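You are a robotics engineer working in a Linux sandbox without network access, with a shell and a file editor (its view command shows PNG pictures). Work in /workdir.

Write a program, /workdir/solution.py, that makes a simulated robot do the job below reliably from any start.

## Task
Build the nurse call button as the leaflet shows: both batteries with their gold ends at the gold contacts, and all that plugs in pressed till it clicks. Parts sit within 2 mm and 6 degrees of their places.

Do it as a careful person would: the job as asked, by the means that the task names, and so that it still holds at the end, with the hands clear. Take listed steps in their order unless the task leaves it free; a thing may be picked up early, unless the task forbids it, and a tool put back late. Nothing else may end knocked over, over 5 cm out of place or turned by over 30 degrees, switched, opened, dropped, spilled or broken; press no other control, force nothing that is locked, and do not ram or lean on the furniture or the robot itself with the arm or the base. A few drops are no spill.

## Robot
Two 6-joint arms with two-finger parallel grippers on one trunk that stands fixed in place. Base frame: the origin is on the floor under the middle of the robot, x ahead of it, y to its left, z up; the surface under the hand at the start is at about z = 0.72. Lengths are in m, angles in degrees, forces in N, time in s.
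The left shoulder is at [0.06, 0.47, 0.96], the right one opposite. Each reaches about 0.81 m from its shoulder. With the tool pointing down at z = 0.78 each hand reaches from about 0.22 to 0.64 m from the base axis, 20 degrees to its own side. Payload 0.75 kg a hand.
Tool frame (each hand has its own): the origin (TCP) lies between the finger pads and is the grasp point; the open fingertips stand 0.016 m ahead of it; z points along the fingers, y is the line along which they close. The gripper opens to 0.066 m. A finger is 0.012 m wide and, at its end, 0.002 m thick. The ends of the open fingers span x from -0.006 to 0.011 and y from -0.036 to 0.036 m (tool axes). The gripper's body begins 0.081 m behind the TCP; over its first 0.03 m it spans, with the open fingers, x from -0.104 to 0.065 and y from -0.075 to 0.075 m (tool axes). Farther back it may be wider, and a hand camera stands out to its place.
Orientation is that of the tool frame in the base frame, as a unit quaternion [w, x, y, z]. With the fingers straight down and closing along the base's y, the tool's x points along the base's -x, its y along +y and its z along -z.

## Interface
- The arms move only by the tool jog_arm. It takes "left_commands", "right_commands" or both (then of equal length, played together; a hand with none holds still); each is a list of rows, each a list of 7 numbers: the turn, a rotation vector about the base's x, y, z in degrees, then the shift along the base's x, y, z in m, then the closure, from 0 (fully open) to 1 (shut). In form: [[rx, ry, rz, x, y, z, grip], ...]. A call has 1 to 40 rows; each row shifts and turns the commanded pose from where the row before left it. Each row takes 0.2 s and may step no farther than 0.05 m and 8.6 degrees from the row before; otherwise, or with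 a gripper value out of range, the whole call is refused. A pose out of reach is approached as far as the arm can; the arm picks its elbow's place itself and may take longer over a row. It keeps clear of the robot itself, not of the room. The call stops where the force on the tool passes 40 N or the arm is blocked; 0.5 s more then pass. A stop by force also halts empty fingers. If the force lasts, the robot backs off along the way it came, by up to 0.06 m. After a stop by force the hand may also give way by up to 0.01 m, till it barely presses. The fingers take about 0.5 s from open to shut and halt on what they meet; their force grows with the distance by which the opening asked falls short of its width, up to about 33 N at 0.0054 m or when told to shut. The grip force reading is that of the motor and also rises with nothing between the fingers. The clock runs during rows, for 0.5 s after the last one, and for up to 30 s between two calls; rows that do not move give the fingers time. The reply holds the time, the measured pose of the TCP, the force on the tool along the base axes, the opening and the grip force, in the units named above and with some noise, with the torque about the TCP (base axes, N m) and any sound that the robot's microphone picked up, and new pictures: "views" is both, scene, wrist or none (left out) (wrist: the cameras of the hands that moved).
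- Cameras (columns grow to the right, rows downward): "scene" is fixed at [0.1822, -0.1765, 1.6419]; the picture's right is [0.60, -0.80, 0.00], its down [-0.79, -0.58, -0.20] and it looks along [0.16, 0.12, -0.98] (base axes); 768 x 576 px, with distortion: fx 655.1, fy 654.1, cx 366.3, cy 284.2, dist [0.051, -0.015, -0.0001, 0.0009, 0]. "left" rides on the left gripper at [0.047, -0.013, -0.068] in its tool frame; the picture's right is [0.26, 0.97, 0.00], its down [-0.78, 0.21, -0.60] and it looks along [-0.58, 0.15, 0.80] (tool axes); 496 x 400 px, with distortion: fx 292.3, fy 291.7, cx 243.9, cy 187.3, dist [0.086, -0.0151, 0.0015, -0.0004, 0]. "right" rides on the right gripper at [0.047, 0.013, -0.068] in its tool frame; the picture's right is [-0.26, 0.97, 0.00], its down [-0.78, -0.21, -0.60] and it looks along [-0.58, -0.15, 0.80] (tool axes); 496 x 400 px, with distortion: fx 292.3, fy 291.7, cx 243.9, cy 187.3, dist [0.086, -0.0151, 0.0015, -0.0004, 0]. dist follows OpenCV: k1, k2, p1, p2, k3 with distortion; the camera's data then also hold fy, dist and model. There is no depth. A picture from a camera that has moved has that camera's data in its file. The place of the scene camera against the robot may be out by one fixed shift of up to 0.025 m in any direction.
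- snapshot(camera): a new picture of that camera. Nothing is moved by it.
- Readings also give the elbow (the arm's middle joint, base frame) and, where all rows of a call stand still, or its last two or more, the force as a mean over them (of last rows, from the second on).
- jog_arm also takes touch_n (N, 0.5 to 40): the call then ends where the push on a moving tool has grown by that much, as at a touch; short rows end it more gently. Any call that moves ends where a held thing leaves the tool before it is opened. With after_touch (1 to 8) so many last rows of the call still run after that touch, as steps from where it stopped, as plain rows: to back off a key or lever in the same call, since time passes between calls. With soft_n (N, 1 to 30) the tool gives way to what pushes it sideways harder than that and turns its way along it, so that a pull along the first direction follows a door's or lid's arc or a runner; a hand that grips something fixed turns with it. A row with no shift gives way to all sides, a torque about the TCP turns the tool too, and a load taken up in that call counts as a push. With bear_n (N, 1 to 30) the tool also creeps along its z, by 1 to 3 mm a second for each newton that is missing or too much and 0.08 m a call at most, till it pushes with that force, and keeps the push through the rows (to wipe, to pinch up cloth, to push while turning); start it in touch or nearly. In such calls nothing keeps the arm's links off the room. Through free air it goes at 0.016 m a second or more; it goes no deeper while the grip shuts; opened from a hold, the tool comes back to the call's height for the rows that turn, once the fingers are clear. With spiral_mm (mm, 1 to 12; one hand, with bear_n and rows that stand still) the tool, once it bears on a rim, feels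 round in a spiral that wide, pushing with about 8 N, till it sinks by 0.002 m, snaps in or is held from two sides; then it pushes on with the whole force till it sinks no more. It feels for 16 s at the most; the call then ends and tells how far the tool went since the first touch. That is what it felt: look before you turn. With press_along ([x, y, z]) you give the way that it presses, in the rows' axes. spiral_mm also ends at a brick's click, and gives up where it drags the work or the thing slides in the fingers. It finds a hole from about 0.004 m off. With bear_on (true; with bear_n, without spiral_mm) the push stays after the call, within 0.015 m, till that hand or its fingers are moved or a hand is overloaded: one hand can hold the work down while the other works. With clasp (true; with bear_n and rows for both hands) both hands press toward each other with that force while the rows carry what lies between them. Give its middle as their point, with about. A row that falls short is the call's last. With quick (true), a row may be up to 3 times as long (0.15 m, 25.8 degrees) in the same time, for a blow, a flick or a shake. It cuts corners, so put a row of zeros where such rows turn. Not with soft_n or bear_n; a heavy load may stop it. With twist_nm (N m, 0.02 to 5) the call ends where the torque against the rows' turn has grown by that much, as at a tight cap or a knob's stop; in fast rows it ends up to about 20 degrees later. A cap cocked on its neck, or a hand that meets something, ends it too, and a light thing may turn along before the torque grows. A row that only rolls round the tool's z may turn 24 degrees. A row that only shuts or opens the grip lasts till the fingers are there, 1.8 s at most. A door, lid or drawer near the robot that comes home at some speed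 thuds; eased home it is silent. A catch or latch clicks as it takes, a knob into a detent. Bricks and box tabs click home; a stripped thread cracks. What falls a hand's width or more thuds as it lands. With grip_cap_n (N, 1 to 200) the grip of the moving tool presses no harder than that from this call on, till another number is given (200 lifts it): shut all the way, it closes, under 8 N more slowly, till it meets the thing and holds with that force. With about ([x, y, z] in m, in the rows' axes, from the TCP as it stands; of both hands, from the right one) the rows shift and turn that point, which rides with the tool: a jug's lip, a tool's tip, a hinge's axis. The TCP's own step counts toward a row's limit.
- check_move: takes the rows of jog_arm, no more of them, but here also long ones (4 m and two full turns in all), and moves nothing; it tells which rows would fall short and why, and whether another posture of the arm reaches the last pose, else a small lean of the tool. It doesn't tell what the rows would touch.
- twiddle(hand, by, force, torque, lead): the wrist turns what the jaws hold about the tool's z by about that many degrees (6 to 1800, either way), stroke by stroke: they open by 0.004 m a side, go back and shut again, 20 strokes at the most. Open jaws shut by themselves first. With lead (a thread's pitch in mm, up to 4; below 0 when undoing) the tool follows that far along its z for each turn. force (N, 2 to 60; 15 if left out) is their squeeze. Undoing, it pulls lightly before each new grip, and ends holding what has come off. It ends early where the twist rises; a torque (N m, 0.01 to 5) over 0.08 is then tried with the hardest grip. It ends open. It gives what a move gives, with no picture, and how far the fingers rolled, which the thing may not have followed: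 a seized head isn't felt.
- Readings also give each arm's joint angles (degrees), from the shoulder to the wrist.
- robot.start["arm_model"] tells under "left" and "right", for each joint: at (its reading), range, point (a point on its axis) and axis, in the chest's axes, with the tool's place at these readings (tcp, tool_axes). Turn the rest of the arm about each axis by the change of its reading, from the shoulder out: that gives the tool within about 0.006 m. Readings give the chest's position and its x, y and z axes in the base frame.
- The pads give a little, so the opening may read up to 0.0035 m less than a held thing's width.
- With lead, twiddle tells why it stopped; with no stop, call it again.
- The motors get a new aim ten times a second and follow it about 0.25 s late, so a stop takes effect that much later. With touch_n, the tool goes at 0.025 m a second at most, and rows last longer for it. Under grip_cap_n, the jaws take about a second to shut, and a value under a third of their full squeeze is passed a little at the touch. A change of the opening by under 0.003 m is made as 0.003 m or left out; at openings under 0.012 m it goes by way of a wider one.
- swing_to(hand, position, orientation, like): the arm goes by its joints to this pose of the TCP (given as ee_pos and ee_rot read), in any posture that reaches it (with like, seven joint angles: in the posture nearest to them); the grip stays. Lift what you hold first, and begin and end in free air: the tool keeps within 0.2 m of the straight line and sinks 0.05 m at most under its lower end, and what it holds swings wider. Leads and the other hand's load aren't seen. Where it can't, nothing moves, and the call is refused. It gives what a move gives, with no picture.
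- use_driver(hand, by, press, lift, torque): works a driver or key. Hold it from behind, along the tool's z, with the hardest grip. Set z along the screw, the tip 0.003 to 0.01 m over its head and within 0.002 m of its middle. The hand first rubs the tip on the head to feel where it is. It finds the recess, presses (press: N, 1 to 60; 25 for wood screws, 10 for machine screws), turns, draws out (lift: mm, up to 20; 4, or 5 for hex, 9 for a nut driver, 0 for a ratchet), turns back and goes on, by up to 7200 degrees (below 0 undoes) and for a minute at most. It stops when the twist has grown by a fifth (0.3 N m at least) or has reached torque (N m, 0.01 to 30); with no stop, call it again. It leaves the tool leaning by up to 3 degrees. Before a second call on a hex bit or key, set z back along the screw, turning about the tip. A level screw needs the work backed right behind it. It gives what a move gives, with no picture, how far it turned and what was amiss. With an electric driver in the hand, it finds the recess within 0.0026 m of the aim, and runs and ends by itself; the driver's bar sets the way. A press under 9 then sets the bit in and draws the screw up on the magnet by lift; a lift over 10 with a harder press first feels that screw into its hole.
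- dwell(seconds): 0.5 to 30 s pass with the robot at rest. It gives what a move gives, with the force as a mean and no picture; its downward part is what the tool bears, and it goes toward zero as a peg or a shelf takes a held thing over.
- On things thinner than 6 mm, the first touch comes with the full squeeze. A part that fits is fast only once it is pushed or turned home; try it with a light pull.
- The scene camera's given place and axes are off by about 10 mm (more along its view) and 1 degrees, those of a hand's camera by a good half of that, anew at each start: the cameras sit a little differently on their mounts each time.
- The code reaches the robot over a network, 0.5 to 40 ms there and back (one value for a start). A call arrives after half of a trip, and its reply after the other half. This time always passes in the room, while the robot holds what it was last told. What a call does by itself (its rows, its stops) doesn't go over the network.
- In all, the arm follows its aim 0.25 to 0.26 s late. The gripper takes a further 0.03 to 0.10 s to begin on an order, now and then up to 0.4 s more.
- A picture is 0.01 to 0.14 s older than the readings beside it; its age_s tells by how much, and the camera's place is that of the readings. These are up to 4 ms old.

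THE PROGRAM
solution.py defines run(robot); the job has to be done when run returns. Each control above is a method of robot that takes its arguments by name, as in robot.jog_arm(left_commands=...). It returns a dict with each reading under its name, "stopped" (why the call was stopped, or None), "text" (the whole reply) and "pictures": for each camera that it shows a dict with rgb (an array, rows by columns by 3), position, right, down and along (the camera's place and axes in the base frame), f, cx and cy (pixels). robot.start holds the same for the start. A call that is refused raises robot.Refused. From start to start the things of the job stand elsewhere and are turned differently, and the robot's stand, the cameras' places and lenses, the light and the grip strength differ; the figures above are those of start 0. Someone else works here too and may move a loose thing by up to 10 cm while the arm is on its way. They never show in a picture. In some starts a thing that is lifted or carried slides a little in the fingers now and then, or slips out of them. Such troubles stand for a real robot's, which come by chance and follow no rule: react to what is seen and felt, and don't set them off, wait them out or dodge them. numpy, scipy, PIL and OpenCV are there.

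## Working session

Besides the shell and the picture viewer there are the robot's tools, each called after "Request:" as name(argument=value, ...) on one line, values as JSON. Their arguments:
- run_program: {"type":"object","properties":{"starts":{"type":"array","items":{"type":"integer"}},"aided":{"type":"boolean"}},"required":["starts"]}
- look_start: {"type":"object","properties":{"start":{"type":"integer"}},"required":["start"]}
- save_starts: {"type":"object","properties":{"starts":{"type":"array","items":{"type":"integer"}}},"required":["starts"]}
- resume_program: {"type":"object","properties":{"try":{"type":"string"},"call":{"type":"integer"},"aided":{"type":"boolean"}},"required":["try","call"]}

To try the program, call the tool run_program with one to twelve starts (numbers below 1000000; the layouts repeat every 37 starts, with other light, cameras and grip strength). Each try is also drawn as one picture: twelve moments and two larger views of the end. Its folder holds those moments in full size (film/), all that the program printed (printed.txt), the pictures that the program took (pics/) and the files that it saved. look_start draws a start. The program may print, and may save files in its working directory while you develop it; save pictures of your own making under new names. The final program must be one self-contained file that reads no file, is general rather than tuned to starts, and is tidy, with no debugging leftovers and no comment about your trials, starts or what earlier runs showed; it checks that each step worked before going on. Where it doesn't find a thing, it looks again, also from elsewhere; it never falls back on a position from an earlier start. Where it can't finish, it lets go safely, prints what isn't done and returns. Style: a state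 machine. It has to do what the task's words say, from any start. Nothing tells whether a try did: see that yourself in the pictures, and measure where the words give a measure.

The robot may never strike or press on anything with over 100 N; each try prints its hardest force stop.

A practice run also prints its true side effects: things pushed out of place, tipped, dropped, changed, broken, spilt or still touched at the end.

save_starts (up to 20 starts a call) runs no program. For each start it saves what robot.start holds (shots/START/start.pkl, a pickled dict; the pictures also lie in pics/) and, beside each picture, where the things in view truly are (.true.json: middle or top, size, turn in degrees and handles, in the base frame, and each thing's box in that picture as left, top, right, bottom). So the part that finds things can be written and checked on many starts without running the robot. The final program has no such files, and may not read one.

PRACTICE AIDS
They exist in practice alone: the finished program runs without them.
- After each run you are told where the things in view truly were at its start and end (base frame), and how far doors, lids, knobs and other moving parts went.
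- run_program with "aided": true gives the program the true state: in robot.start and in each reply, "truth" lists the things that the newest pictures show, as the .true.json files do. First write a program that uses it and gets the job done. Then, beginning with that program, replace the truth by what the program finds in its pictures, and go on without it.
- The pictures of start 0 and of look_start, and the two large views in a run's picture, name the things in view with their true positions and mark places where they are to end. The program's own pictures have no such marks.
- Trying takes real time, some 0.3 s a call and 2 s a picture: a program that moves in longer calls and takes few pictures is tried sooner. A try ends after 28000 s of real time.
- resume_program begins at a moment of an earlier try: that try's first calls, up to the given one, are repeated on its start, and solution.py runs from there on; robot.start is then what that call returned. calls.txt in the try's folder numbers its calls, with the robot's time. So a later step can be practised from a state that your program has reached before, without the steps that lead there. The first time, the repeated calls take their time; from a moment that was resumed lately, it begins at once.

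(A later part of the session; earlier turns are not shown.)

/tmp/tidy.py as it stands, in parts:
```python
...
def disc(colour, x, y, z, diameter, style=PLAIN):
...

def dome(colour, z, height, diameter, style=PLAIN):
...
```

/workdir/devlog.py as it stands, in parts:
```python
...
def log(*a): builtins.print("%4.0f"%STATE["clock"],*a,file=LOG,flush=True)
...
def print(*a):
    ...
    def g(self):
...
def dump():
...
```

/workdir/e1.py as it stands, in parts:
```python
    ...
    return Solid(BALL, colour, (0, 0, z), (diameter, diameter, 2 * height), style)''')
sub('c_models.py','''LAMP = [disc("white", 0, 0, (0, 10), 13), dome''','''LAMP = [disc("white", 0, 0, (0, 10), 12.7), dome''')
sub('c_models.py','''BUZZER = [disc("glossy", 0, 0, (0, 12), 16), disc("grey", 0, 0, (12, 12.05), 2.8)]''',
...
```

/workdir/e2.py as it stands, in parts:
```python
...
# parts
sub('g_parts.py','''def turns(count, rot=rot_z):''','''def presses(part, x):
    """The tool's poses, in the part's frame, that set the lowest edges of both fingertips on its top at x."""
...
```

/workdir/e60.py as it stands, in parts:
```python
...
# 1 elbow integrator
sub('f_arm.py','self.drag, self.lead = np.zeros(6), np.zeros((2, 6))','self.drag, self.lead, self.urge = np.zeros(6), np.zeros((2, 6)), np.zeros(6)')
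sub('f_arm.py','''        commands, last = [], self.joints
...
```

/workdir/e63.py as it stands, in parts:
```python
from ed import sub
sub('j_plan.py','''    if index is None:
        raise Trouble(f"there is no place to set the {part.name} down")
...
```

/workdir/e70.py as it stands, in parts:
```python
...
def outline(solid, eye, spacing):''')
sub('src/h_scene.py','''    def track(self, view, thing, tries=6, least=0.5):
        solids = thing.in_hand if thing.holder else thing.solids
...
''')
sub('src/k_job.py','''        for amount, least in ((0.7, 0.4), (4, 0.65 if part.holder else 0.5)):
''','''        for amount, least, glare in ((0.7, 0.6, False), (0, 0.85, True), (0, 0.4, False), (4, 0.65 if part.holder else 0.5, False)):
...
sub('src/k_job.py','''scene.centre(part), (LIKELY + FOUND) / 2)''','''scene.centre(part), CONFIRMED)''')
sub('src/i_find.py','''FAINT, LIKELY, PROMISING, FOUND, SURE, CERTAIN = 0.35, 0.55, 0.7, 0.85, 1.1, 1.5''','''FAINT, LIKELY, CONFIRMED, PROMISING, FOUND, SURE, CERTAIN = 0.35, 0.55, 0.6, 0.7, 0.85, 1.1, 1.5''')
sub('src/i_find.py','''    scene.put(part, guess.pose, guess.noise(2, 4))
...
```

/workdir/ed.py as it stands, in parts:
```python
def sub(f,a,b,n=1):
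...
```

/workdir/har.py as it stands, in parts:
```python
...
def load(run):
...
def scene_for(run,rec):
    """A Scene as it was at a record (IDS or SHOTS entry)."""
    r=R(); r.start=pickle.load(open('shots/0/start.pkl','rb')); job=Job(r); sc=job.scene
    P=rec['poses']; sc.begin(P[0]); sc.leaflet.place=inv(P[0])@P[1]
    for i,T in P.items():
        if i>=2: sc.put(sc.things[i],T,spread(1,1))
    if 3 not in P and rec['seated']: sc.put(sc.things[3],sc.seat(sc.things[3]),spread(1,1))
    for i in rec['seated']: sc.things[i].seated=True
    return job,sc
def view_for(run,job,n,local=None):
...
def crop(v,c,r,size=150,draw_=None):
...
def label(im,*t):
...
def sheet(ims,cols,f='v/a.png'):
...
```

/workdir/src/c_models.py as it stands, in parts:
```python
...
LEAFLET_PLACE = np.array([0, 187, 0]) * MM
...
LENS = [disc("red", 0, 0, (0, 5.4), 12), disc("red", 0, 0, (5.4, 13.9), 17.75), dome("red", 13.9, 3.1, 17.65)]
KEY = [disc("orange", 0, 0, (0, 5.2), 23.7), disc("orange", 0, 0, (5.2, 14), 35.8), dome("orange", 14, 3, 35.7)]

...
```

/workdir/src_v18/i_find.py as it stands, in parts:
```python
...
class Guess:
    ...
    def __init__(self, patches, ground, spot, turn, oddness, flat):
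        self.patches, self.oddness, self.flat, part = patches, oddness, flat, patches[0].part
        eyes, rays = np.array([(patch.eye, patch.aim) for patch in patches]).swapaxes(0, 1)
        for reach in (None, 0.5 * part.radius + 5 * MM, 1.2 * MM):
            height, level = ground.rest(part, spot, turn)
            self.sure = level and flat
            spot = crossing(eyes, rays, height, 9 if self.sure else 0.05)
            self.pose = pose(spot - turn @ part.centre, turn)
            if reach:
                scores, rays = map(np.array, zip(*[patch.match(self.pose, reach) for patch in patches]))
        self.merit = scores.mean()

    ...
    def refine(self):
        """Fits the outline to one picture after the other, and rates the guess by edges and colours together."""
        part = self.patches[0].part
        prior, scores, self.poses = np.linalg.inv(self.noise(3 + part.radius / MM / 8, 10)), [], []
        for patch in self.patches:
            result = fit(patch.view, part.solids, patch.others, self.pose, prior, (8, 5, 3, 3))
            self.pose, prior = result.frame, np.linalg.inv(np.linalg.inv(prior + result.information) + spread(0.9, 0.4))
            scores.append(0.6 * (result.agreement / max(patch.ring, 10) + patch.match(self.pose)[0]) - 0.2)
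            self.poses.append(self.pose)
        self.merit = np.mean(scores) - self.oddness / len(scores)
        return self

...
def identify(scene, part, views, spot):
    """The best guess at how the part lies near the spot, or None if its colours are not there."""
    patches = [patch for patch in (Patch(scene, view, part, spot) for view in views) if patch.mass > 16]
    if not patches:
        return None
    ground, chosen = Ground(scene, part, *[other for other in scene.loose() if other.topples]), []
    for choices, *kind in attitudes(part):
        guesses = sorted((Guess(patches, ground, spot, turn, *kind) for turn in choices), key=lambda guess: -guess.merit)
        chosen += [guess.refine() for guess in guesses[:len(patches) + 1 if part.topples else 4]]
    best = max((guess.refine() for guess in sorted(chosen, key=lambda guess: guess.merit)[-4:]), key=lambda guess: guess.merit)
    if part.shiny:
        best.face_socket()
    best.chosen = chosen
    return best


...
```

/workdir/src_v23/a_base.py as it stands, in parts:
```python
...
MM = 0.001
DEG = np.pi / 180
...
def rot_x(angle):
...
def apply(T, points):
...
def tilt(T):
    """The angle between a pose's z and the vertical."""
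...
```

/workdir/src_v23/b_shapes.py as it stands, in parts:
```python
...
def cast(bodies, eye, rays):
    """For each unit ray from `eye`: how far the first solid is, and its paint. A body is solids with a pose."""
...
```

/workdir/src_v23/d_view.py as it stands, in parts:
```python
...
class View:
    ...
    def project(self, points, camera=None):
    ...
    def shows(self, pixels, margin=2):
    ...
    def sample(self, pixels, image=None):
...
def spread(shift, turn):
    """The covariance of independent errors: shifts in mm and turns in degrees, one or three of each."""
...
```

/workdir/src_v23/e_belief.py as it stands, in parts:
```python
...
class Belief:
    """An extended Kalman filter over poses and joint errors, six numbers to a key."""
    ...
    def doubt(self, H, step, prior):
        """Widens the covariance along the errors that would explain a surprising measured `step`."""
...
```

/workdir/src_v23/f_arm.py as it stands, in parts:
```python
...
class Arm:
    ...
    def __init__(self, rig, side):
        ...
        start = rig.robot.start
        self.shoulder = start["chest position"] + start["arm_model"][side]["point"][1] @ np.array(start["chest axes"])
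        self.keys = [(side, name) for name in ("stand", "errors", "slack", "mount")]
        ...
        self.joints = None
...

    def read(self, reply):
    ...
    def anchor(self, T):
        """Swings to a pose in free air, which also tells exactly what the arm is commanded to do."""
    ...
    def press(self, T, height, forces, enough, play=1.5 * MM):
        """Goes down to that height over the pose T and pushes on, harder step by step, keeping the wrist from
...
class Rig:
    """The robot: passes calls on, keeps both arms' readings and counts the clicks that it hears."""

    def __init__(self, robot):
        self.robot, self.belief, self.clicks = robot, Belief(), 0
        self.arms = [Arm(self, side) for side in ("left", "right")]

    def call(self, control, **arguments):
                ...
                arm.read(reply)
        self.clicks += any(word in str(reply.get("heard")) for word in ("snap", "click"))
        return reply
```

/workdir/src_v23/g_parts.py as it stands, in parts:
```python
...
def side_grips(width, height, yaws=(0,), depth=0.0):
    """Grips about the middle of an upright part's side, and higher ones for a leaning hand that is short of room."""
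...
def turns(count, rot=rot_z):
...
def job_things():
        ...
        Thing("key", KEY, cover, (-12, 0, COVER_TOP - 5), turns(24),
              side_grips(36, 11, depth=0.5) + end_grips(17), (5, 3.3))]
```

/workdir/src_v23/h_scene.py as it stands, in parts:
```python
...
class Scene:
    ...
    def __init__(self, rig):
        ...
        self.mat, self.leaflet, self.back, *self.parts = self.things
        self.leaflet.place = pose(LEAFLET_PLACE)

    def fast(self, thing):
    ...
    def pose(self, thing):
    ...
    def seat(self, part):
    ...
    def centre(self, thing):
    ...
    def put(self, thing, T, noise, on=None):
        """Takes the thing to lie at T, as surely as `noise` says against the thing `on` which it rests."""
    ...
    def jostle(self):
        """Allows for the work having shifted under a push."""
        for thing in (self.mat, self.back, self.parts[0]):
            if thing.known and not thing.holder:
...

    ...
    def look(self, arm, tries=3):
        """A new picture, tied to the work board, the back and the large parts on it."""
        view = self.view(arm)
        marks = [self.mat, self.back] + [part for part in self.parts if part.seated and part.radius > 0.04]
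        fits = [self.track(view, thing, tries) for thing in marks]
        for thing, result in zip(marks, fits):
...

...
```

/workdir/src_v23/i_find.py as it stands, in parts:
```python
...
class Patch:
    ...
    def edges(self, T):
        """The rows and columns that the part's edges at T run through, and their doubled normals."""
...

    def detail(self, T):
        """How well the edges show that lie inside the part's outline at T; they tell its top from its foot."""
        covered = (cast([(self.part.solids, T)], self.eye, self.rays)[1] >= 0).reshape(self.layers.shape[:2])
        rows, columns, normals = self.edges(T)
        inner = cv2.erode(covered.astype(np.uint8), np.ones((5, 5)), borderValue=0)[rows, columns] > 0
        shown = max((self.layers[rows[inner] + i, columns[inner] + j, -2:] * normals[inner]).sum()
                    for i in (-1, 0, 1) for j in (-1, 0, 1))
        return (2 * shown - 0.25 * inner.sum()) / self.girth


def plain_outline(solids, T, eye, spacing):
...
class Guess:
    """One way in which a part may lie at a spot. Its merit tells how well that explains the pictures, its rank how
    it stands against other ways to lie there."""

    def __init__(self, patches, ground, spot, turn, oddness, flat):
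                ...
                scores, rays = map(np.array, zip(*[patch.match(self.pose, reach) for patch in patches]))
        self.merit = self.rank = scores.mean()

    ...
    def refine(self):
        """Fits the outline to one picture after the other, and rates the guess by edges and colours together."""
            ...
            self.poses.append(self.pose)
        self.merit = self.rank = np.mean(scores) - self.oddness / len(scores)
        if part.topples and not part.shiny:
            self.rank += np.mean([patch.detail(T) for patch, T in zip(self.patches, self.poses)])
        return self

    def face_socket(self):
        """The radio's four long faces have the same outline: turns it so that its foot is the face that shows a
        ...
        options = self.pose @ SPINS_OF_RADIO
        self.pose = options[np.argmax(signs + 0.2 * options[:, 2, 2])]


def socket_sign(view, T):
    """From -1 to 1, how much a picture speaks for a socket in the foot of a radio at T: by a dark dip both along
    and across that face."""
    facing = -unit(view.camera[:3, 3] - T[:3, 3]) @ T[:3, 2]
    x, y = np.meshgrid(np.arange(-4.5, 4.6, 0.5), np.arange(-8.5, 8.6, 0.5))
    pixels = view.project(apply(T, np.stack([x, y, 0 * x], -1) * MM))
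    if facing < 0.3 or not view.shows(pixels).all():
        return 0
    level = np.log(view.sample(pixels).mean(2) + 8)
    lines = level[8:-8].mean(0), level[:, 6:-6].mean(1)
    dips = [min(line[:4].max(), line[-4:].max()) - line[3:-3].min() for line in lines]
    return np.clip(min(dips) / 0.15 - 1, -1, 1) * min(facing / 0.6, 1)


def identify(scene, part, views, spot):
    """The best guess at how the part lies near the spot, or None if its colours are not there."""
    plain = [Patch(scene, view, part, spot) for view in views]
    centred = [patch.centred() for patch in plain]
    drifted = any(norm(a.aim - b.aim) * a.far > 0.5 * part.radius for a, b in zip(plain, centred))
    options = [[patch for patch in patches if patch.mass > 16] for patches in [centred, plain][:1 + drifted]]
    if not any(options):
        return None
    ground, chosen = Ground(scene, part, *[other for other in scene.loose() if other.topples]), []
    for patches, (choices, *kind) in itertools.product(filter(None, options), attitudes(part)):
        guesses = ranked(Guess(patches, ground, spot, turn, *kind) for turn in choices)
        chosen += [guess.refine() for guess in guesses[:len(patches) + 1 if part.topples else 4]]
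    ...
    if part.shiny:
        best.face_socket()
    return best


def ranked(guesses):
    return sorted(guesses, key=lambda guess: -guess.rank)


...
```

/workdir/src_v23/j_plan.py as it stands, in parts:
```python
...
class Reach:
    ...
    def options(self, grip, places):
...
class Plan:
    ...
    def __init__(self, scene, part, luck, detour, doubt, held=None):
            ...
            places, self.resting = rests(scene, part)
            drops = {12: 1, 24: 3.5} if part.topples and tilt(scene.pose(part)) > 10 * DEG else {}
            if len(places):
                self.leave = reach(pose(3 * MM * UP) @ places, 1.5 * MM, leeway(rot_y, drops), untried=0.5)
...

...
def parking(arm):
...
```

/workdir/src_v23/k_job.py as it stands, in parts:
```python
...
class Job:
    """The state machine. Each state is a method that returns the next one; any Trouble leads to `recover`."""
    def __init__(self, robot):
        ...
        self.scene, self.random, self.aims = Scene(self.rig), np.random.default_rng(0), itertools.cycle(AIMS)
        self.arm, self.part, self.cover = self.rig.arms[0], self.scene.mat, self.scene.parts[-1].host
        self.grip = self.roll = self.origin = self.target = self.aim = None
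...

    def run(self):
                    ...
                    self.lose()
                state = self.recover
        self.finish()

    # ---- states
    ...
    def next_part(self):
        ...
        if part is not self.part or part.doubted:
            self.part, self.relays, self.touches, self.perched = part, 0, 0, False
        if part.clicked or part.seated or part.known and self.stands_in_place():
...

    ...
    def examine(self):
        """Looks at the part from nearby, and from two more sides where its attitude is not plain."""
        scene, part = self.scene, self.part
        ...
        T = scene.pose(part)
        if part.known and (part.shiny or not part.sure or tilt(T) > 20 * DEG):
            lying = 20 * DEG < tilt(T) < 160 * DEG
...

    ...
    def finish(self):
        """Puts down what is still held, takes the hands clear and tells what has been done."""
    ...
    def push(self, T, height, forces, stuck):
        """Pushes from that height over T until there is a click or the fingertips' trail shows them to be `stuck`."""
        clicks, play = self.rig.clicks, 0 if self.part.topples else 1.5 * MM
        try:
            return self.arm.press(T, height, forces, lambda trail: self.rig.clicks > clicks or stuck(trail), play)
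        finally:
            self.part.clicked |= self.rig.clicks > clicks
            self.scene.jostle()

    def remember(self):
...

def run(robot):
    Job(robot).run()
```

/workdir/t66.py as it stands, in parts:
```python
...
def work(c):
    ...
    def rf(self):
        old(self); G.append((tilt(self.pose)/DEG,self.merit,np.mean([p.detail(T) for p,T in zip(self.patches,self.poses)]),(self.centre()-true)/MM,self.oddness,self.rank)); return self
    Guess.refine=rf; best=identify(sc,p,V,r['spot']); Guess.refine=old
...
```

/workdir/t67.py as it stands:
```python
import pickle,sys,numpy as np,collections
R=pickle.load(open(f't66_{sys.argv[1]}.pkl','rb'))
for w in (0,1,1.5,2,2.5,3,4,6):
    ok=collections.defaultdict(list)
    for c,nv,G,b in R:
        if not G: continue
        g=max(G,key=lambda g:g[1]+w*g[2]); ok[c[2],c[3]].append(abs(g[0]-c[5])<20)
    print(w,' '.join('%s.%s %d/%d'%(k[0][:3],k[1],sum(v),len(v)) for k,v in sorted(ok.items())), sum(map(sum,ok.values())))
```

```bash
cd /workdir && export OMP_NUM_THREADS=1 OPENBLAS_NUM_THREADS=1 && python - <<'E'
from ed import sub
# --- A: stem test
sub('i_find.py','''
    def detail(self, T):
        """How well the edges show that lie inside the part's outline at T; they tell its top from its foot."""
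        covered = (cast([(self.part.solids, T)], self.eye, self.rays)[1] >= 0).reshape(self.layers.shape[:2])
        rows, columns, normals = self.edges(T)
        inner = cv2.erode(covered.astype(np.uint8), np.ones((5, 5)), borderValue=0)[rows, columns] > 0
        shown = max((self.layers[rows[inner] + i, columns[inner] + j, -2:] * normals[inner]).sum()
                    for i in (-1, 0, 1) for j in (-1, 0, 1))
        return (2 * shown - 0.25 * inner.sum()) / self.girth
''','')
sub('i_find.py','''    """One way in which a part may lie at a spot. Its merit tells how well that explains the pictures, its rank how
    it stands against other ways to lie there."""''','''    """One way in which a part may lie at a spot. Its merit tells how well that explains the pictures."""''')
sub('i_find.py','self.merit = self.rank = scores.mean()','self.merit = scores.mean()')
sub('i_find.py','''        self.merit = self.rank = np.mean(scores) - self.oddness / len(scores)
        if part.topples and not part.shiny:
            self.rank += np.mean([patch.detail(T) for patch, T in zip(self.patches, self.poses)])
''','''        self.merit = np.mean(scores) - self.oddness / len(scores)
''')
sub('i_find.py','-guess.rank)','-guess.merit)')
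sub('i_find.py','''        self.pose = options[np.argmax(signs + 0.2 * options[:, 2, 2])]

''','''        self.pose = options[np.argmax(signs + 0.2 * options[:, 2, 2])]

    def face_stem(self):
        """Lens and key have much the same outline either way up: turns the part so that its stem is on top only
        where the pictures show it there."""
        over = pose(self.part.centre, rot_x(np.pi)) @ pose(-self.part.centre)
        foot_up = self.pose[2, 2] < 0
        signs = [stem_sign(patch.view, self.part, T if foot_up else T @ over)
                 for patch, T in zip(self.patches, self.poses)]
        if (np.mean(signs) > 0.05) != foot_up:
            self.pose = self.pose @ over
            self.refine()


def stem_sign(view, part, T):
    """From -1 to 1, how much a picture speaks for the end of the part's stem at T: by a step down in brightness
    all round it, which must be plainer than one a little farther out, where a dome has its rim."""
    circle = turns(36)[:, :3, 0]
    shifts = np.stack(np.meshgrid(*[np.arange(-2.5, 2.6, 0.5)] * 2, [0]), -1).reshape(-1, 1, 3) * MM
    red, steps = np.log(cv2.GaussianBlur(view.rgb[..., 0], (0, 0), 0.6) + 8), []
    for radius in part.solids[0].half[0] + np.array([-0.4, 1.1]) * MM:
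        *rings, beyond = [view.project(apply(T, shifts + circle * (radius + off * MM))) for off in (-1.8, -0.6, 0.6, 1.4)]
        core, inner, outer = [view.sample(ring, red) for ring in rings]
        on_part = (view.sample(beyond, view.unlike[part.paints[0]]) < 0.5) & view.shows(beyond)
        steps.append((np.clip((inner - outer - np.maximum(core - inner, 0)) / 0.08, -1, 1) * on_part).mean(1).max())
    return steps[0] - steps[1]

''')
sub('i_find.py','''        best.face_socket()
''','''        best.face_socket()
    elif part.host is scene.cover and abs(best.pose[2, 2]) > 0.8:
        best.face_stem()
''')
sub('j_plan.py','''            drops = {12: 1, 24: 3.5} if part.topples and tilt(scene.pose(part)) > 10 * DEG else {}
''','''            lying = tilt(scene.pose(part)) * part.topples / DEG
            drops = {} if lying < 10 else {12: 1, 24: 3.5} if lying < 135 else {7: 1}
''')
sub('g_parts.py','side_grips(36, 11, depth=0.5)','side_grips(36, 10, depth=0.5)')
# --- B
sub('h_scene.py','''        self.leaflet.place = pose(LEAFLET_PLACE)
''','''        self.board, self.cover = self.parts[0], self.parts[-1].host
        self.leaflet.place = pose(LEAFLET_PLACE)
''')
sub('h_scene.py','''        """A new picture, tied to the work board, the back and the large parts on it."""
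        view = self.view(arm)
        marks = [self.mat, self.back] + [part for part in self.parts if part.seated and part.radius > 0.04]
''','''        """A new picture, tied to the work board, the back and the uppermost large part on it."""
        view = self.view(arm)
        top = self.cover if self.cover.clicked or self.cover.seated else self.board
        marks = [self.mat, self.back] + [top] * int(top.seated)
''')
sub('h_scene.py','(self.mat, self.back, self.parts[0])','(self.mat, self.back, self.board)')
sub('k_job.py','self.arm, self.part, self.cover = self.rig.arms[0], self.scene.mat, self.scene.parts[-1].host','self.arm, self.part, self.cover = self.rig.arms[0], self.scene.mat, self.scene.cover')
# --- C
sub('f_arm.py','''keeps both arms' readings and counts the clicks that it hears."""''','''keeps both arms' readings and notes when it hears a click."""''')
sub('f_arm.py','self.robot, self.belief, self.clicks = robot, Belief(), 0','self.robot, self.belief, self.heard_click = robot, Belief(), False')
sub('f_arm.py','self.clicks += any(','self.heard_click |= any(')
sub('k_job.py','''        clicks, play = self.rig.clicks, 0 if self.part.topples else 1.5 * MM
        try:
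            return self.arm.press(T, height, forces, lambda trail: self.rig.clicks > clicks or stuck(trail), play)
        finally:
            self.part.clicked |= self.rig.clicks > clicks
            self.scene.jostle()
''','''        play = 0 if self.part.topples else 1.5 * MM
        try:
            return self.arm.press(T, height, forces, lambda trail: self.listen() or stuck(trail), play)
        finally:
            self.listen()
            self.scene.jostle()

    def listen(self):
        """Credits the part with a click that has just been heard; returns whether it has clicked."""
        self.part.clicked |= self.rig.heard_click and self.part.clicks
        self.rig.heard_click = False
        return self.part.clicked
''')
sub('k_job.py','''                state = self.recover
        self.finish()''','''                state = self.recover
            self.listen()
        self.finish()''')
sub('k_job.py','self.part, self.relays, self.touches, self.perched = part, 0, 0, False','self.part, self.relays, self.misses, self.touches, self.perched = part, 0, 0, 0, False')
sub('k_job.py','(part.shiny or not part.sure or tilt(T) > 20 * DEG)','(part.shiny or not part.sure or self.misses or tilt(T) > 20 * DEG)')
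sub('k_job.py','and from two more sides where its attitude is not plain."""','and from two more sides where its attitude is not plain or in doubt."""')
E
grep -n "\.rank\|\.clicks" src/*.py devlog.py | grep -v "part.clicks\|thing.clicks"; sed -n 1,30p ed.py; ./build.sh
python - <<'E'
s=open('t66.py').read()
s=s.replace("np.mean([p.detail(T) for p,T in zip(self.patches,self.poses)])","0").replace("self.oddness,self.rank","self.oddness,self.merit")
open('t66.py','w').write(s)
open('t67.py','w').write('''import pickle,sys,numpy as np,collections
for n in sys.argv[1:]:
    R=pickle.load(open(f't66_{n}.pkl','rb')); ok=collections.defaultdict(list); z=collections.defaultdict(list)
    for c,nv,G,b in R:
        if b: ok[c[2],c[3]].append(abs(b[0]-c[5])<20); z[c[2],c[3]].append(b[2][2])
    print(n,' '.join('%s.%s %d/%d z%.1f'%(k[0][:3],k[1],sum(v),len(v),np.median(z[k])) for k,v in sorted(ok.items())), sum(map(sum,ok.values())))
print([(c[0],c[1],c[2],nv,c[5],round(b[0]),round(b[1],2)) for c,nv,G,b in R if b and abs(b[0]-c[5])>=20])
''')
E
time timeout 570 python t66.py b; python t67.py a b
```

```text
src/g_parts.py:72:        self.clicks, self.topples, self.rolls = clicks, topples, rolls
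def sub(f,a,b,n=1):
    f='/workdir/'+(f if '/' in f or f.endswith('devlog.py') else 'src/'+f); s=open(f).read(); assert s.count(a)>=1,(f,a); assert n is None or s.count(a)==n,(f,a,s.count(a)); open(f,'w').write(s.replace(a,b))
built
[(('buzzer', 'flip'), 2), (('buzzer', 'odd'), 1), (('buzzer', 'up'), 23), (('key', 'flip'), 22), (('key', 'odd'), 10), (('key', 'up'), 17), (('lamp', 'odd'), 9), (('lamp', 'up'), 15), (('lens', 'flip'), 21), (('lens', 'odd'), 11), (('lens', 'up'), 28), (('switch', 'odd'), 1), (('switch', 'up'), 15)]
a buz.flip 1/2 z-1.6 buz.odd 1/1 z-0.5 buz.up 23/23 z0.4 key.flip 8/22 z0.4 key.odd 9/10 z0.4 key.up 17/17 z0.9 lam.odd 9/9 z0.2 lam.up 14/15 z0.2 len.flip 5/21 z-1.0 len.odd 10/10 z-1.1 len.up 26/28 z0.2 swi.odd 1/1 z1.1 swi.up 14/14 z-0.1 138
b buz.flip 1/2 z-1.6 buz.odd 1/1 z-0.5 buz.up 23/23 z0.4 key.flip 20/22 z0.8 key.odd 8/10 z0.8 key.up 17/17 z0.9 lam.odd 9/9 z0.2 lam.up 14/15 z0.2 len.flip 12/21 z-0.7 len.odd 10/10 z-1.1 len.up 27/28 z0.1 swi.odd 1/1 z1.1 swi.up 14/14 z-0.1 157
[('029_start11', 161, 'lens', 1, 180, 159, np.float64(1.66)), ('029_start11', 166, 'lens', 1, 177, 154, np.float64(1.49)), ('029_start11', 171, 'lens', 1, 180, 159, np.float64(1.64)), ('029_start11', 172, 'lens', 1, 180, 157, np.float64(1.7)), ('029_start11', 176, 'lens', 1, 175, 138, np.float64(1.4)), ('029_start11', 178, 'lens', 1, 177, 0, np.float64(1.74)), ('029_start11', 179, 'lens', 1, 177, 156, np.float64(1.56)), ('029_start11', 185, 'lens', 1, 180, 145, np.float64(1.72)), ('029_start11', 177, 'lens', 3, 175, 153, np.float64(1.14)), ('036_start1', 125, 'lens', 1, 0, 178, np.float64(1.84)), ('036_start3', 199, 'buzzer', 1, 180, 1, np.float64(0.84)), ('041_start32', 235, 'key', 3, 30, 153, np.float64(1.36)), ('042_start36', 65, 'key', 1, 31, 5, np.float64(1.6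)), ('046_start173', 143, 'lamp', 3, 0, 179, np.float64(0.92)), ('046_start175', 190, 'key', 1, 169, 11, np.float64(1.82)), ('046_start175', 200, 'key', 1, 180, 135, np.float64(1.5))]
real	6m1.808s
user	11m40.632s
sys	0m2.799s
```

```bash
cd /workdir && export OMP_NUM_THREADS=1 OPENBLAS_NUM_THREADS=1 && cat > t74.py <<'E'
from har import *
import dev
ims=[]
for a in sys.argv[1:]:
    run,k=a.split(':'); r=load(run)[1][int(k)]; job,sc=scene_for(run,r); part=sc.things[r['part']]; V=[view_for(run,job,*v) for v in r['views']]
    old=Guess.face_stem
    def fs(self):
        over = pose(self.part.centre, rot_x(np.pi)) @ pose(-self.part.centre); up=self.pose[2,2]<0
        print(a,'tilt %.0f merit %.2f'%(tilt(self.pose)/DEG,self.merit),[round(stem_sign(p.view,part,T if up else T@over),2) for p,T in zip(self.patches,self.poses)]); old(self)
    Guess.face_stem=fs; g=identify(sc,part,V,r['spot']); Guess.face_stem=old
    for p,T in zip(g.patches,g.poses): ims.append(label(crop(p.view,g.centre(),part.radius*1.4,200,((part.solids,T),p.others)),'v%d t%.0f'%(p.view.n,tilt(T)/DEG)))
sheet(ims,5)
E
python t74.py 041_start32:235 042_start36:65 036_start1:125 029_start11:177 046_start175:190 046_start175:200
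```

```text
041_start32:235 tilt 29 merit 1.93 [np.float32(0.02), np.float32(0.02), np.float32(0.11)]
042_start36:65 tilt 5 merit 1.60 [np.float32(-0.04)]
036_start1:125 tilt 2 merit 2.19 [np.float32(0.17)]
029_start11:177 tilt 18 merit 1.75 [np.float32(-0.05), np.float32(0.23), np.float32(0.06)]
046_start175:190 tilt 11 merit 1.82 [np.float32(0.03)]
046_start175:200 tilt 32 merit 2.16 [np.float32(0.72)]
```

View /workdir/v/a.png

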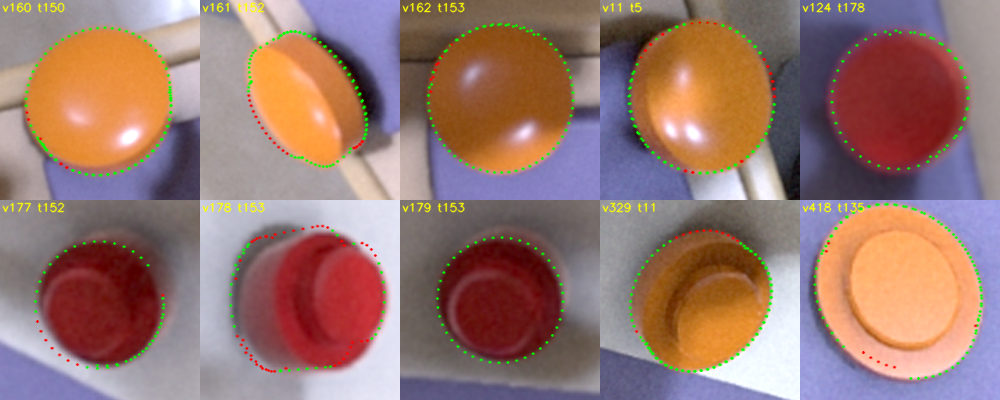

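```bash
cd /workdir && export OMP_NUM_THREADS=1 OPENBLAS_NUM_THREADS=1 && python - <<'E'
from ed import sub
import re
s=open('src/i_find.py').read()
a=s.index('    def face_stem(self):'); b=s.index('def stem_sign(')
s=s[:a]+'''    def shows_stem(self):
        """Lens and key have much the same outline either way up: whether the pictures show the stem on top."""
        over = pose(self.part.centre, rot_x(np.pi)) @ pose(-self.part.centre)
        return np.mean([stem_sign(patch.view, self.part, T if T[2, 2] < 0 else T @ over)
                        for patch, T in zip(self.patches, self.poses)]) > 0.075


'''+s[b:]
open('src/i_find.py','w').write(s)
sub('i_find.py','''        best.face_stem()
''','''        way = -1 if best.shows_stem() else 1
        best = ranked(guess for guess in chosen if way * guess.pose[2, 2] > 0.5)[0]
''')
sub('i_find.py','''        *rings, beyond = [view.project(apply(T, shifts + circle * (radius + off * MM))) for off in (-1.8, -0.6, 0.6, 1.4)]
''','''        *rings, beyond = [view.project(apply(T, shifts + circle * (radius + k * MM))) for k in (-1.8, -0.6, 0.6, 1.4)]
''')
E
./build.sh; time timeout 570 python t66.py c key lens; python t67.py b c
```

```text
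built
[(('key', 'flip'), 22), (('key', 'odd'), 10), (('key', 'up'), 17), (('lens', 'flip'), 21), (('lens', 'odd'), 11), (('lens', 'up'), 28)]
b buz.flip 1/2 z-1.6 buz.odd 1/1 z-0.5 buz.up 23/23 z0.4 key.flip 20/22 z0.8 key.odd 8/10 z0.8 key.up 17/17 z0.9 lam.odd 9/9 z0.2 lam.up 14/15 z0.2 len.flip 12/21 z-0.7 len.odd 10/10 z-1.1 len.up 27/28 z0.1 swi.odd 1/1 z1.1 swi.up 14/14 z-0.1 157
c key.flip 18/22 z1.2 key.odd 9/10 z0.4 key.up 17/17 z0.9 len.flip 9/21 z-0.8 len.odd 10/10 z-1.1 len.up 27/28 z0.1 90
[('029_start11', 161, 'lens', 1, 180, 159, np.float64(1.6)), ('029_start11', 166, 'lens', 1, 177, 156, np.float64(1.66)), ('029_start11', 171, 'lens', 1, 180, 159, np.float64(1.63)), ('029_start11', 172, 'lens', 1, 180, 158, np.float64(1.67)), ('029_start11', 174, 'lens', 1, 175, 146, np.float64(1.27)), ('029_start11', 176, 'lens', 1, 175, 143, np.float64(1.42)), ('029_start11', 178, 'lens', 1, 177, 0, np.float64(1.74)), ('029_start11', 179, 'lens', 1, 177, 156, np.float64(1.54)), ('029_start11', 185, 'lens', 1, 180, 145, np.float64(1.66)), ('029_start11', 173, 'lens', 3, 180, 158, np.float64(1.28)), ('029_start11', 177, 'lens', 3, 175, 149, np.float64(1.5)), ('029_start11', 186, 'lens', 3, 180, 157, np.float64(1.21)), ('036_start1', 125, 'lens', 1, 0, 178, np.float64(1.7)), ('042_start36', 65, 'key', 1, 31, 5, np.float64(1.6)), ('046_start175', 185, 'key', 1, 170, 132, np.float64(1.0)), ('046_start175', 190, 'key', 1, 169, 11, np.float64(1.82)), ('046_start175', 200, 'key', 1, 180, 134, np.float64(1.51)), ('046_start175', 207, 'key', 1, 180, 125, np.float64(1.64))]
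real	3m21.152s
user	6m20.201s
sys	0m1.498s
```

```bash
cd /workdir && export OMP_NUM_THREADS=1 OPENBLAS_NUM_THREADS=1 && python - <<'E'
from ed import sub
sub('i_find.py','''        way = -1 if best.shows_stem() else 1
        best = ranked(guess for guess in chosen if way * guess.pose[2, 2] > 0.5)[0]
''','''        low, high = (165, 180) if best.shows_stem() else (0, 60)
        best = ranked(guess for guess in chosen if low <= tilt(guess.pose) / DEG <= high)[0]
''')
E
./build.sh; cat > t75.py <<'E'
from har import *
C=[c for c in pickle.load(open('t66c.pkl','rb')) if c[2]=='lens' and c[3]=='odd']
ims=[]
for c in C:
    run,k=c[:2]; r=load(run)[1][k]; job,sc=scene_for(run,r); part=sc.things[r['part']]; V=[view_for(run,job,*v) for v in r['views']]
    g=identify(sc,part,V,r['spot'])
    if not g: continue
    for p,T in zip(g.patches,g.poses): ims.append(label(crop(p.view,g.centre(),.016,240,((part.solids,T),p.others)),'t%.0f true %d'%(tilt(T)/DEG,c[5])))
    if len(ims)>=12: break
sheet(ims[:12],4)
E
python t75.py
```

```text
built
```

View /workdir/v/a.png

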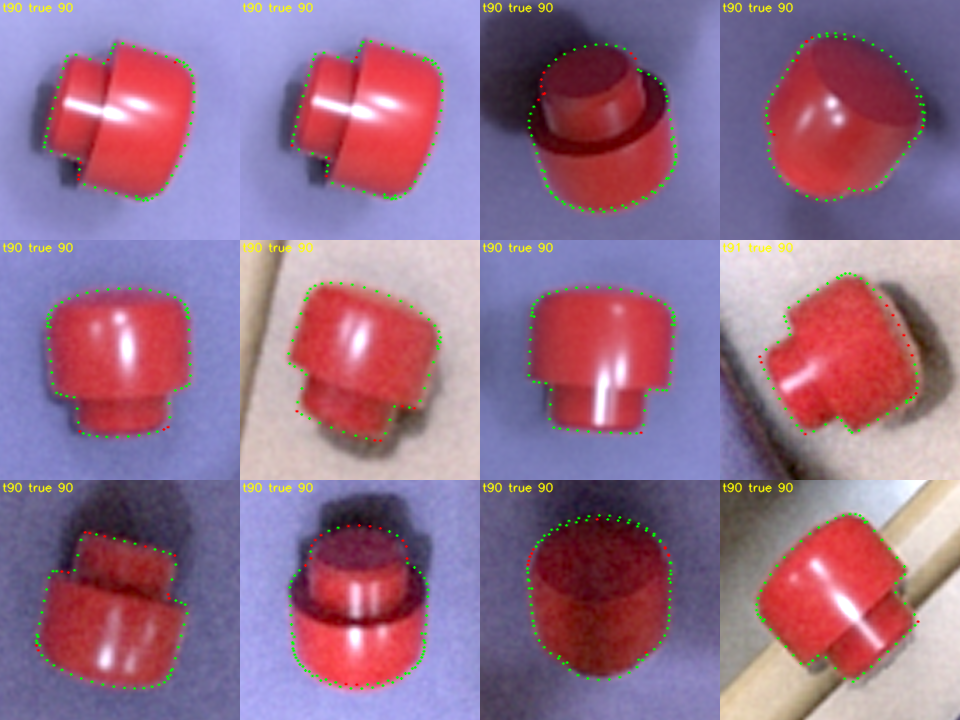

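```bash
cd /workdir && export OMP_NUM_THREADS=1 OPENBLAS_NUM_THREADS=1 && python - <<'E'
from ed import sub
sub('i_find.py','''        best = ranked(guess for guess in chosen if low <= tilt(guess.pose) / DEG <= high)[0]
''','''        best = max(ranked(chosen), key=lambda guess: low <= tilt(guess.pose) / DEG <= high)
''')
import pickle,numpy as np
s=pickle.load(open('shots/0/start.pkl','rb'))
am={k:{'point':np.array(s['arm_model'][k]['point']).tolist()} for k in ('left','right')}
open('probe6.py','w').write('''
AM=%r
LAST=%r
def run(robot):
    s=robot.start; builtins.print(sorted(s))
    s.setdefault('arm_model',AM); s['pictures']=dict(s.get('pictures') or {})
    for c in ('left','right'): s['pictures'][c]=robot.snapshot(camera=c)['pictures'][c]
    job=Job(robot); sc=job.scene
    for a in job.rig.arms: a.anchor(parking(a))
    old=job.find_board
    def fb():
        n=old()
        for p in sc.parts:
            if p.name!=LAST:
                sc.put(p,sc.seat(p),spread(.5,.5),p.host); p.seated=p.known=True; p.clicked=p.clicks
        job.closing=True
        return n
    job.find_board=fb
    try: job.run()
    except Exception: log(traceback.format_exc()); builtins.print('CRASH',traceback.format_exc()[-300:])
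    dump()
'''%(am,'key'))
E
./build.sh probe6.py
```

```text
built
```

Request:
resume_program(try="046_start175", call=1046, aided=true)

```text
start 175: the program ran to its end; ended at 2171 s after 109 calls; force stops 1, the hardest at 40 N; side effects: none; picture: runs/047_start175/film.png
truly, at the start (base frame, m): circuit board middle [0.595, 0.25, 0.741], turned -90.0 degrees; signal lamp middle [0.386, 0.395, 0.727], turned -163.0 degrees; round buzzer middle [0.461, 0.252, 0.735], turned 25.0 degrees; push switch middle [0.51, 0.255, 0.736], turned -90.0 degrees; radio module middle [0.5, 0.322, 0.735], turned 159.0 degrees; battery cell middle [0.52, -0.122, 0.736], turned 44.0 degrees; battery cell middle [0.383, -0.105, 0.736], turned -31.0 degrees; call unit cover middle [0.429, 0.114, 0.742], turned 64.0 degrees; round call key middle [0.6, -0.163, 0.737], turned 90.0 degrees; lamp lens middle [0.482, -0.03, 0.737], turned 170.0 degrees; purple work board middle [0.51, 0.065, 0.728], turned -90.0 degrees; call unit back middle [0.56, 0.065, 0.739], turned -90.0 degrees
truly, at the end (base frame, m): call unit cover middle [0.56, 0.066, 0.748], turned -90.0 degrees; round call key middle [0.56, 0.078, 0.764], turned 32.0 degrees; lamp lens middle [0.56, 0.13, 0.764], turned -115.0 degrees
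['arm_model', 'chest axes', 'chest position', 'clock', "left joints allow a turn about the tool's z of", 'left_ee_pos', 'left_ee_rot', 'left_elbow', 'left_finger_gap', 'left_force', 'left_gripper_force', 'left_joint angles', 'left_wrist_torque', 'pictures', 'right_ee_pos', 'right_ee_rot', 'right_elbow', 'right_finger_gap', 'right_force', 'right_gripper_force', 'right_joint angles', 'right_wrist_torque', 'stopped', 'stops so far', 'text', 'truth']
The call button is built.
calls 107 pics 29 real 1835 cpu 31 setbacks 0
```

```bash
cd /workdir; grep -v "work board\| back \|cover ok\|settle" runs/047_start175/log.txt | cut -c1-190 | head -90
```

```text
1950    fingers left True
1950    fingers right True
1956    fingers left True
1959    fingers left True
1975    fingers right True
1978    fingers right True
1978     id0 key [6] merit 1.17 odd 0.15 sure 1 U[ 115.5 -154.9    8.5] tilt 179 yaw 90 | err [0.5 1.1 0.5] tilt 180 yaw -118 0.9s
1982 - examine key right #16 cpu 9   
1986     id1 key [8] merit 1.47 odd 0.15 sure 1 U[ 116.  -155.3    9. ] tilt 179 yaw 90 | err [1.  0.7 1. ] tilt 180 yaw -118 1.0s
1999     id2 key [8, 9, 10] merit 1.72 odd 0.15 sure 1 U[ 114.5 -155.3    8.8] tilt 180 yaw 90 | err [-0.5  0.7  0.8] tilt 180 yaw -118 3.0s
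1999    v10 key ok 95/101 s0.2 [0.1 0.  0.2] [-0.1 -0.  -0. ]
1999 - decide key right #22 cpu 14 U[ 114.6 -155.2    8.8] tilt 180 yaw 90 | err [-0.4  0.8  0.8] tilt 180 yaw -118 [200.3  -9.5 179.6   0.1] 
1999 - plan key right #22 cpu 14   
1999    plan lw36:36>47~7t90 lw36:45>38~7 lw36:18>18 cost 27.6 1.0s
1999 - pick key left #22 cpu 15   
2014    v11 key ok 99/100 s0.8 [ 0.2 -1.1 -0.1] [ 0.2 -0.1 -0. ]
2016    v12 key ok 107/118 s1.0 [ 0.3 -0.3 -0.2] [0.4 0.1 0. ]
2030 - deliver key left #37 cpu 15 U[ 114.6 -156.    36.7] tilt 179 yaw 180 | err [ 0.6  1.  -0.3] tilt 180 yaw -118  [-0.4  0.   1.5] [ 0.2 -0.4  0. ]
2030    v13 key ok 85/89 s1.6 [ 0.3 -1.4  0.4] [-0.8  0.1 -0.1]
2030    plan held>48~7t90 lw36:45>38~7 lw36:18>18 cost 21.6 0.9s
2030 - set_down key left #38 cpu 17   [-1.8  0.2  2. ] [ 0.3 -1.1  0. ]
2041    v14 key ok 67/87 s0.5 [0.  0.1 0.1] [-0.3  0.1 -0. ]
2045      push 2 [ 0.1 -0.3 -0.1] [ 0.6 -0.5  0.2] F [0.3 1.3 3.1] gap 34.1
2047      push None [-0.2 -0.2 -0.4] [ 0.2 -0.5 -0.8] F [-0.7 -0.6  5.6] gap 34.1
2052 - examine key left #48 cpu 17   
2056     id3 key [15] merit 1.14 odd 0.15 sure 1 U[-154.8 -119.1   17.5] tilt 91 yaw 73 | err [ 0.2  0.9 -0.5] tilt 90 yaw 73 1.2s
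2070     id4 key [15, 16, 17] merit 1.59 odd 0.15 sure 1 U[-155.  -119.4   17.6] tilt 90 yaw 73 | err [-0.   0.6 -0.4] tilt 90 yaw 73 3.5s
2070    v17 key ok 69/120 s0.5 [ 0.2  0.1 -0.2] [ 0.2 -0.1 -1. ]
2070 - decide key left #54 cpu 23 U[-155.1 -119.3   17.5] tilt 90 yaw 72 | err [-0.1  0.7 -0.5] tilt 90 yaw 73 [190.9  -9.6  89.8   0. ] 
2070 - plan key left #54 cpu 23   
2070    plan lw36:45>21~24 lw36:18>18 cost 16.0 2.1s
2070 - pick key left #54 cpu 25   
2079    v18 key ok 67/88 s1.0 [ 0.2 -0.  -0.4] [ 0.2 -0.1  0.7]
2081    v19 key ok 73/100 s0.4 [ 0.2 -0.  -0.1] [-0.1  0.   0.3]
2094 - deliver key left #67 cpu 26 U[-155.6 -118.4   45.9] tilt 90 yaw 39 | err [-0.6  0.6 -1.1] tilt 90 yaw 73  [ 0.   0.  -0.5] [-0.4  0.5  0. ]
2094    v20 key ok 41/63 s1.4 [0.3 0.1 0.5] [-1.1  0.3 -0.2]
2094    plan held>20~24 lw36:18>18 cost 12.6 1.3s
2094 - set_down key left #68 cpu 27   [ 0.6  0.3 -0.9] [-0.5 -0.6  0.1]
2103    v21 cover BAD 9/9 s0.4 [ 0.   0.2 -0.2] [ 0. -0. -0.]
2103    v21 key ok 47/67 s2.2 [ 0.3 -0.1 -1.8] [-0.3  0.2  0.1]
2108      push 2 [-0.2  0.2  0.3] [-0.8 -0.3 -0.1] F [-1.6  1.1  4.1] gap 34.1
2110      push None [ 0.5 -0.1  0.5] [ 0.1 -0.1  0.3] F [1.1 0.2 2.1] gap 34.1
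2115 - examine key left #78 cpu 28   
2119     id5 key [22] merit 2.13 odd 0.00 sure 1 U[-177.   -58.3    9.2] tilt 1 yaw 90 | err [-0.   0.7  1.2] tilt 0 yaw -147 0.9s
2119    v22 key ok 102/111 s0.7 [ 0.  -0.   0.4] [0.3 0.2 0. ]
2119 - decide key left #80 cpu 29 U[-177.   -58.3    9.3] tilt 1 yaw 90 | err [-0.   0.7  1.3] tilt 0 yaw -147 [175.2 -26.2   1.1  -0. ] 
2119 - plan key left #80 cpu 29   
2119    plan lw36:18>18 cost 3.7 0.1s
2119 - pick key left #80 cpu 29   
2128    v23 key ok 120/120 s4.5 [-0.5 -4.5  0.5] [-0.4  0.2  0.3]
2129    v24 key ok 118/120 s0.8 [-0.2  0.2  0.2] [-0.3  0.3  0.2]
2136 - deliver key left #88 cpu 29 U[-173.   -58.5   39.8] tilt 1 yaw -59 | err [5.  0.5 1.8] tilt 0 yaw -146  [-1.1  0.  -0.6] [-0.  -0.3 -0. ]
2136    v25 key ok 88/88 s1.3 [ 0.2 -0.3 -0.3] [-0.8  0.7  0.3]
2136    plan held>19 cost 3.2 0.1s
2136 - approach key left #89 cpu 30   [-1.1  0.1 -0.2] [-0.2 -1.3 -0.3]
2147    v26 key ok 88/88 s0.7 [-0.2  0.1 -0.3] [0.  0.3 0.2]
2148    v27 key ok 83/88 s0.3 [ 0.1 -0.1  0. ] [-0.2 -0.1  0.1]
2148 - insert key left #94 cpu 30   [-1.3  0.1 -0. ] [-0.4 -1.2 -0.6]
2154      push 4 [-0.  -0.5  1.9] [0.  0.1 0.4] F [-2.5  1.3  1.9] gap 34.3
2156      push 8 [-0.2 -0.   1. ] [ 0.3 -0.1 -0.1] F [-4.6  2.2  8.8] gap 34.3
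2157    #101 None snap []
2157      push 12 [-0.2 -0.4  0.3] [ 0.7 -0.6 -0.6] F [-5.1  3.2 11.7] gap 34.3
2158      push 16 [-0.7 -0.4  0.4] [ 1.1 -0.6 -0.9] F [-2.3  0.8  1.2] gap 34.3
2163 - check key left #104 cpu 30   
2164    v28 key ok 105/120 s0.7 [-0.2 -0.2  0.5] [ 0.3  0.4 -0. ]
2164 - decide key left #106 cpu 31 U[-11.8  -0.1  35.9] tilt 0 yaw -0 | err [ 0.2 -0.1  0.9] tilt 0 yaw 122 [0.2 0.5 0.5 0. ] 
2164 == next_part key left #106 cpu 31   
2164 == finish key left #106 cpu 31   
2171 PRINT The call button is built.
2171 calls 107 pics 29 real 1835 cpu 31 setbacks 0
```

```bash
cd /workdir && python - <<'E'
from ed import sub
sub('c_models.py','disc("orange", 0, 0, (5.2, 14), 35.8), dome("orange", 14, 3, 35.7)]','disc("orange", 0, 0, (5.2, 14.6), 35.7), dome("orange", 14.6, 2.4, 35.6)]')
E
cat src/[a-y]_*.py > /tmp/tidy.py; python lint.py /tmp/tidy.py; ./build.sh; cp -r src src_v24
```

```text
unused names ['_', '__init__']
unused attrs []
undefined []
  local unused __init__ {'row'}
120 0
130 0
140 0
built
```

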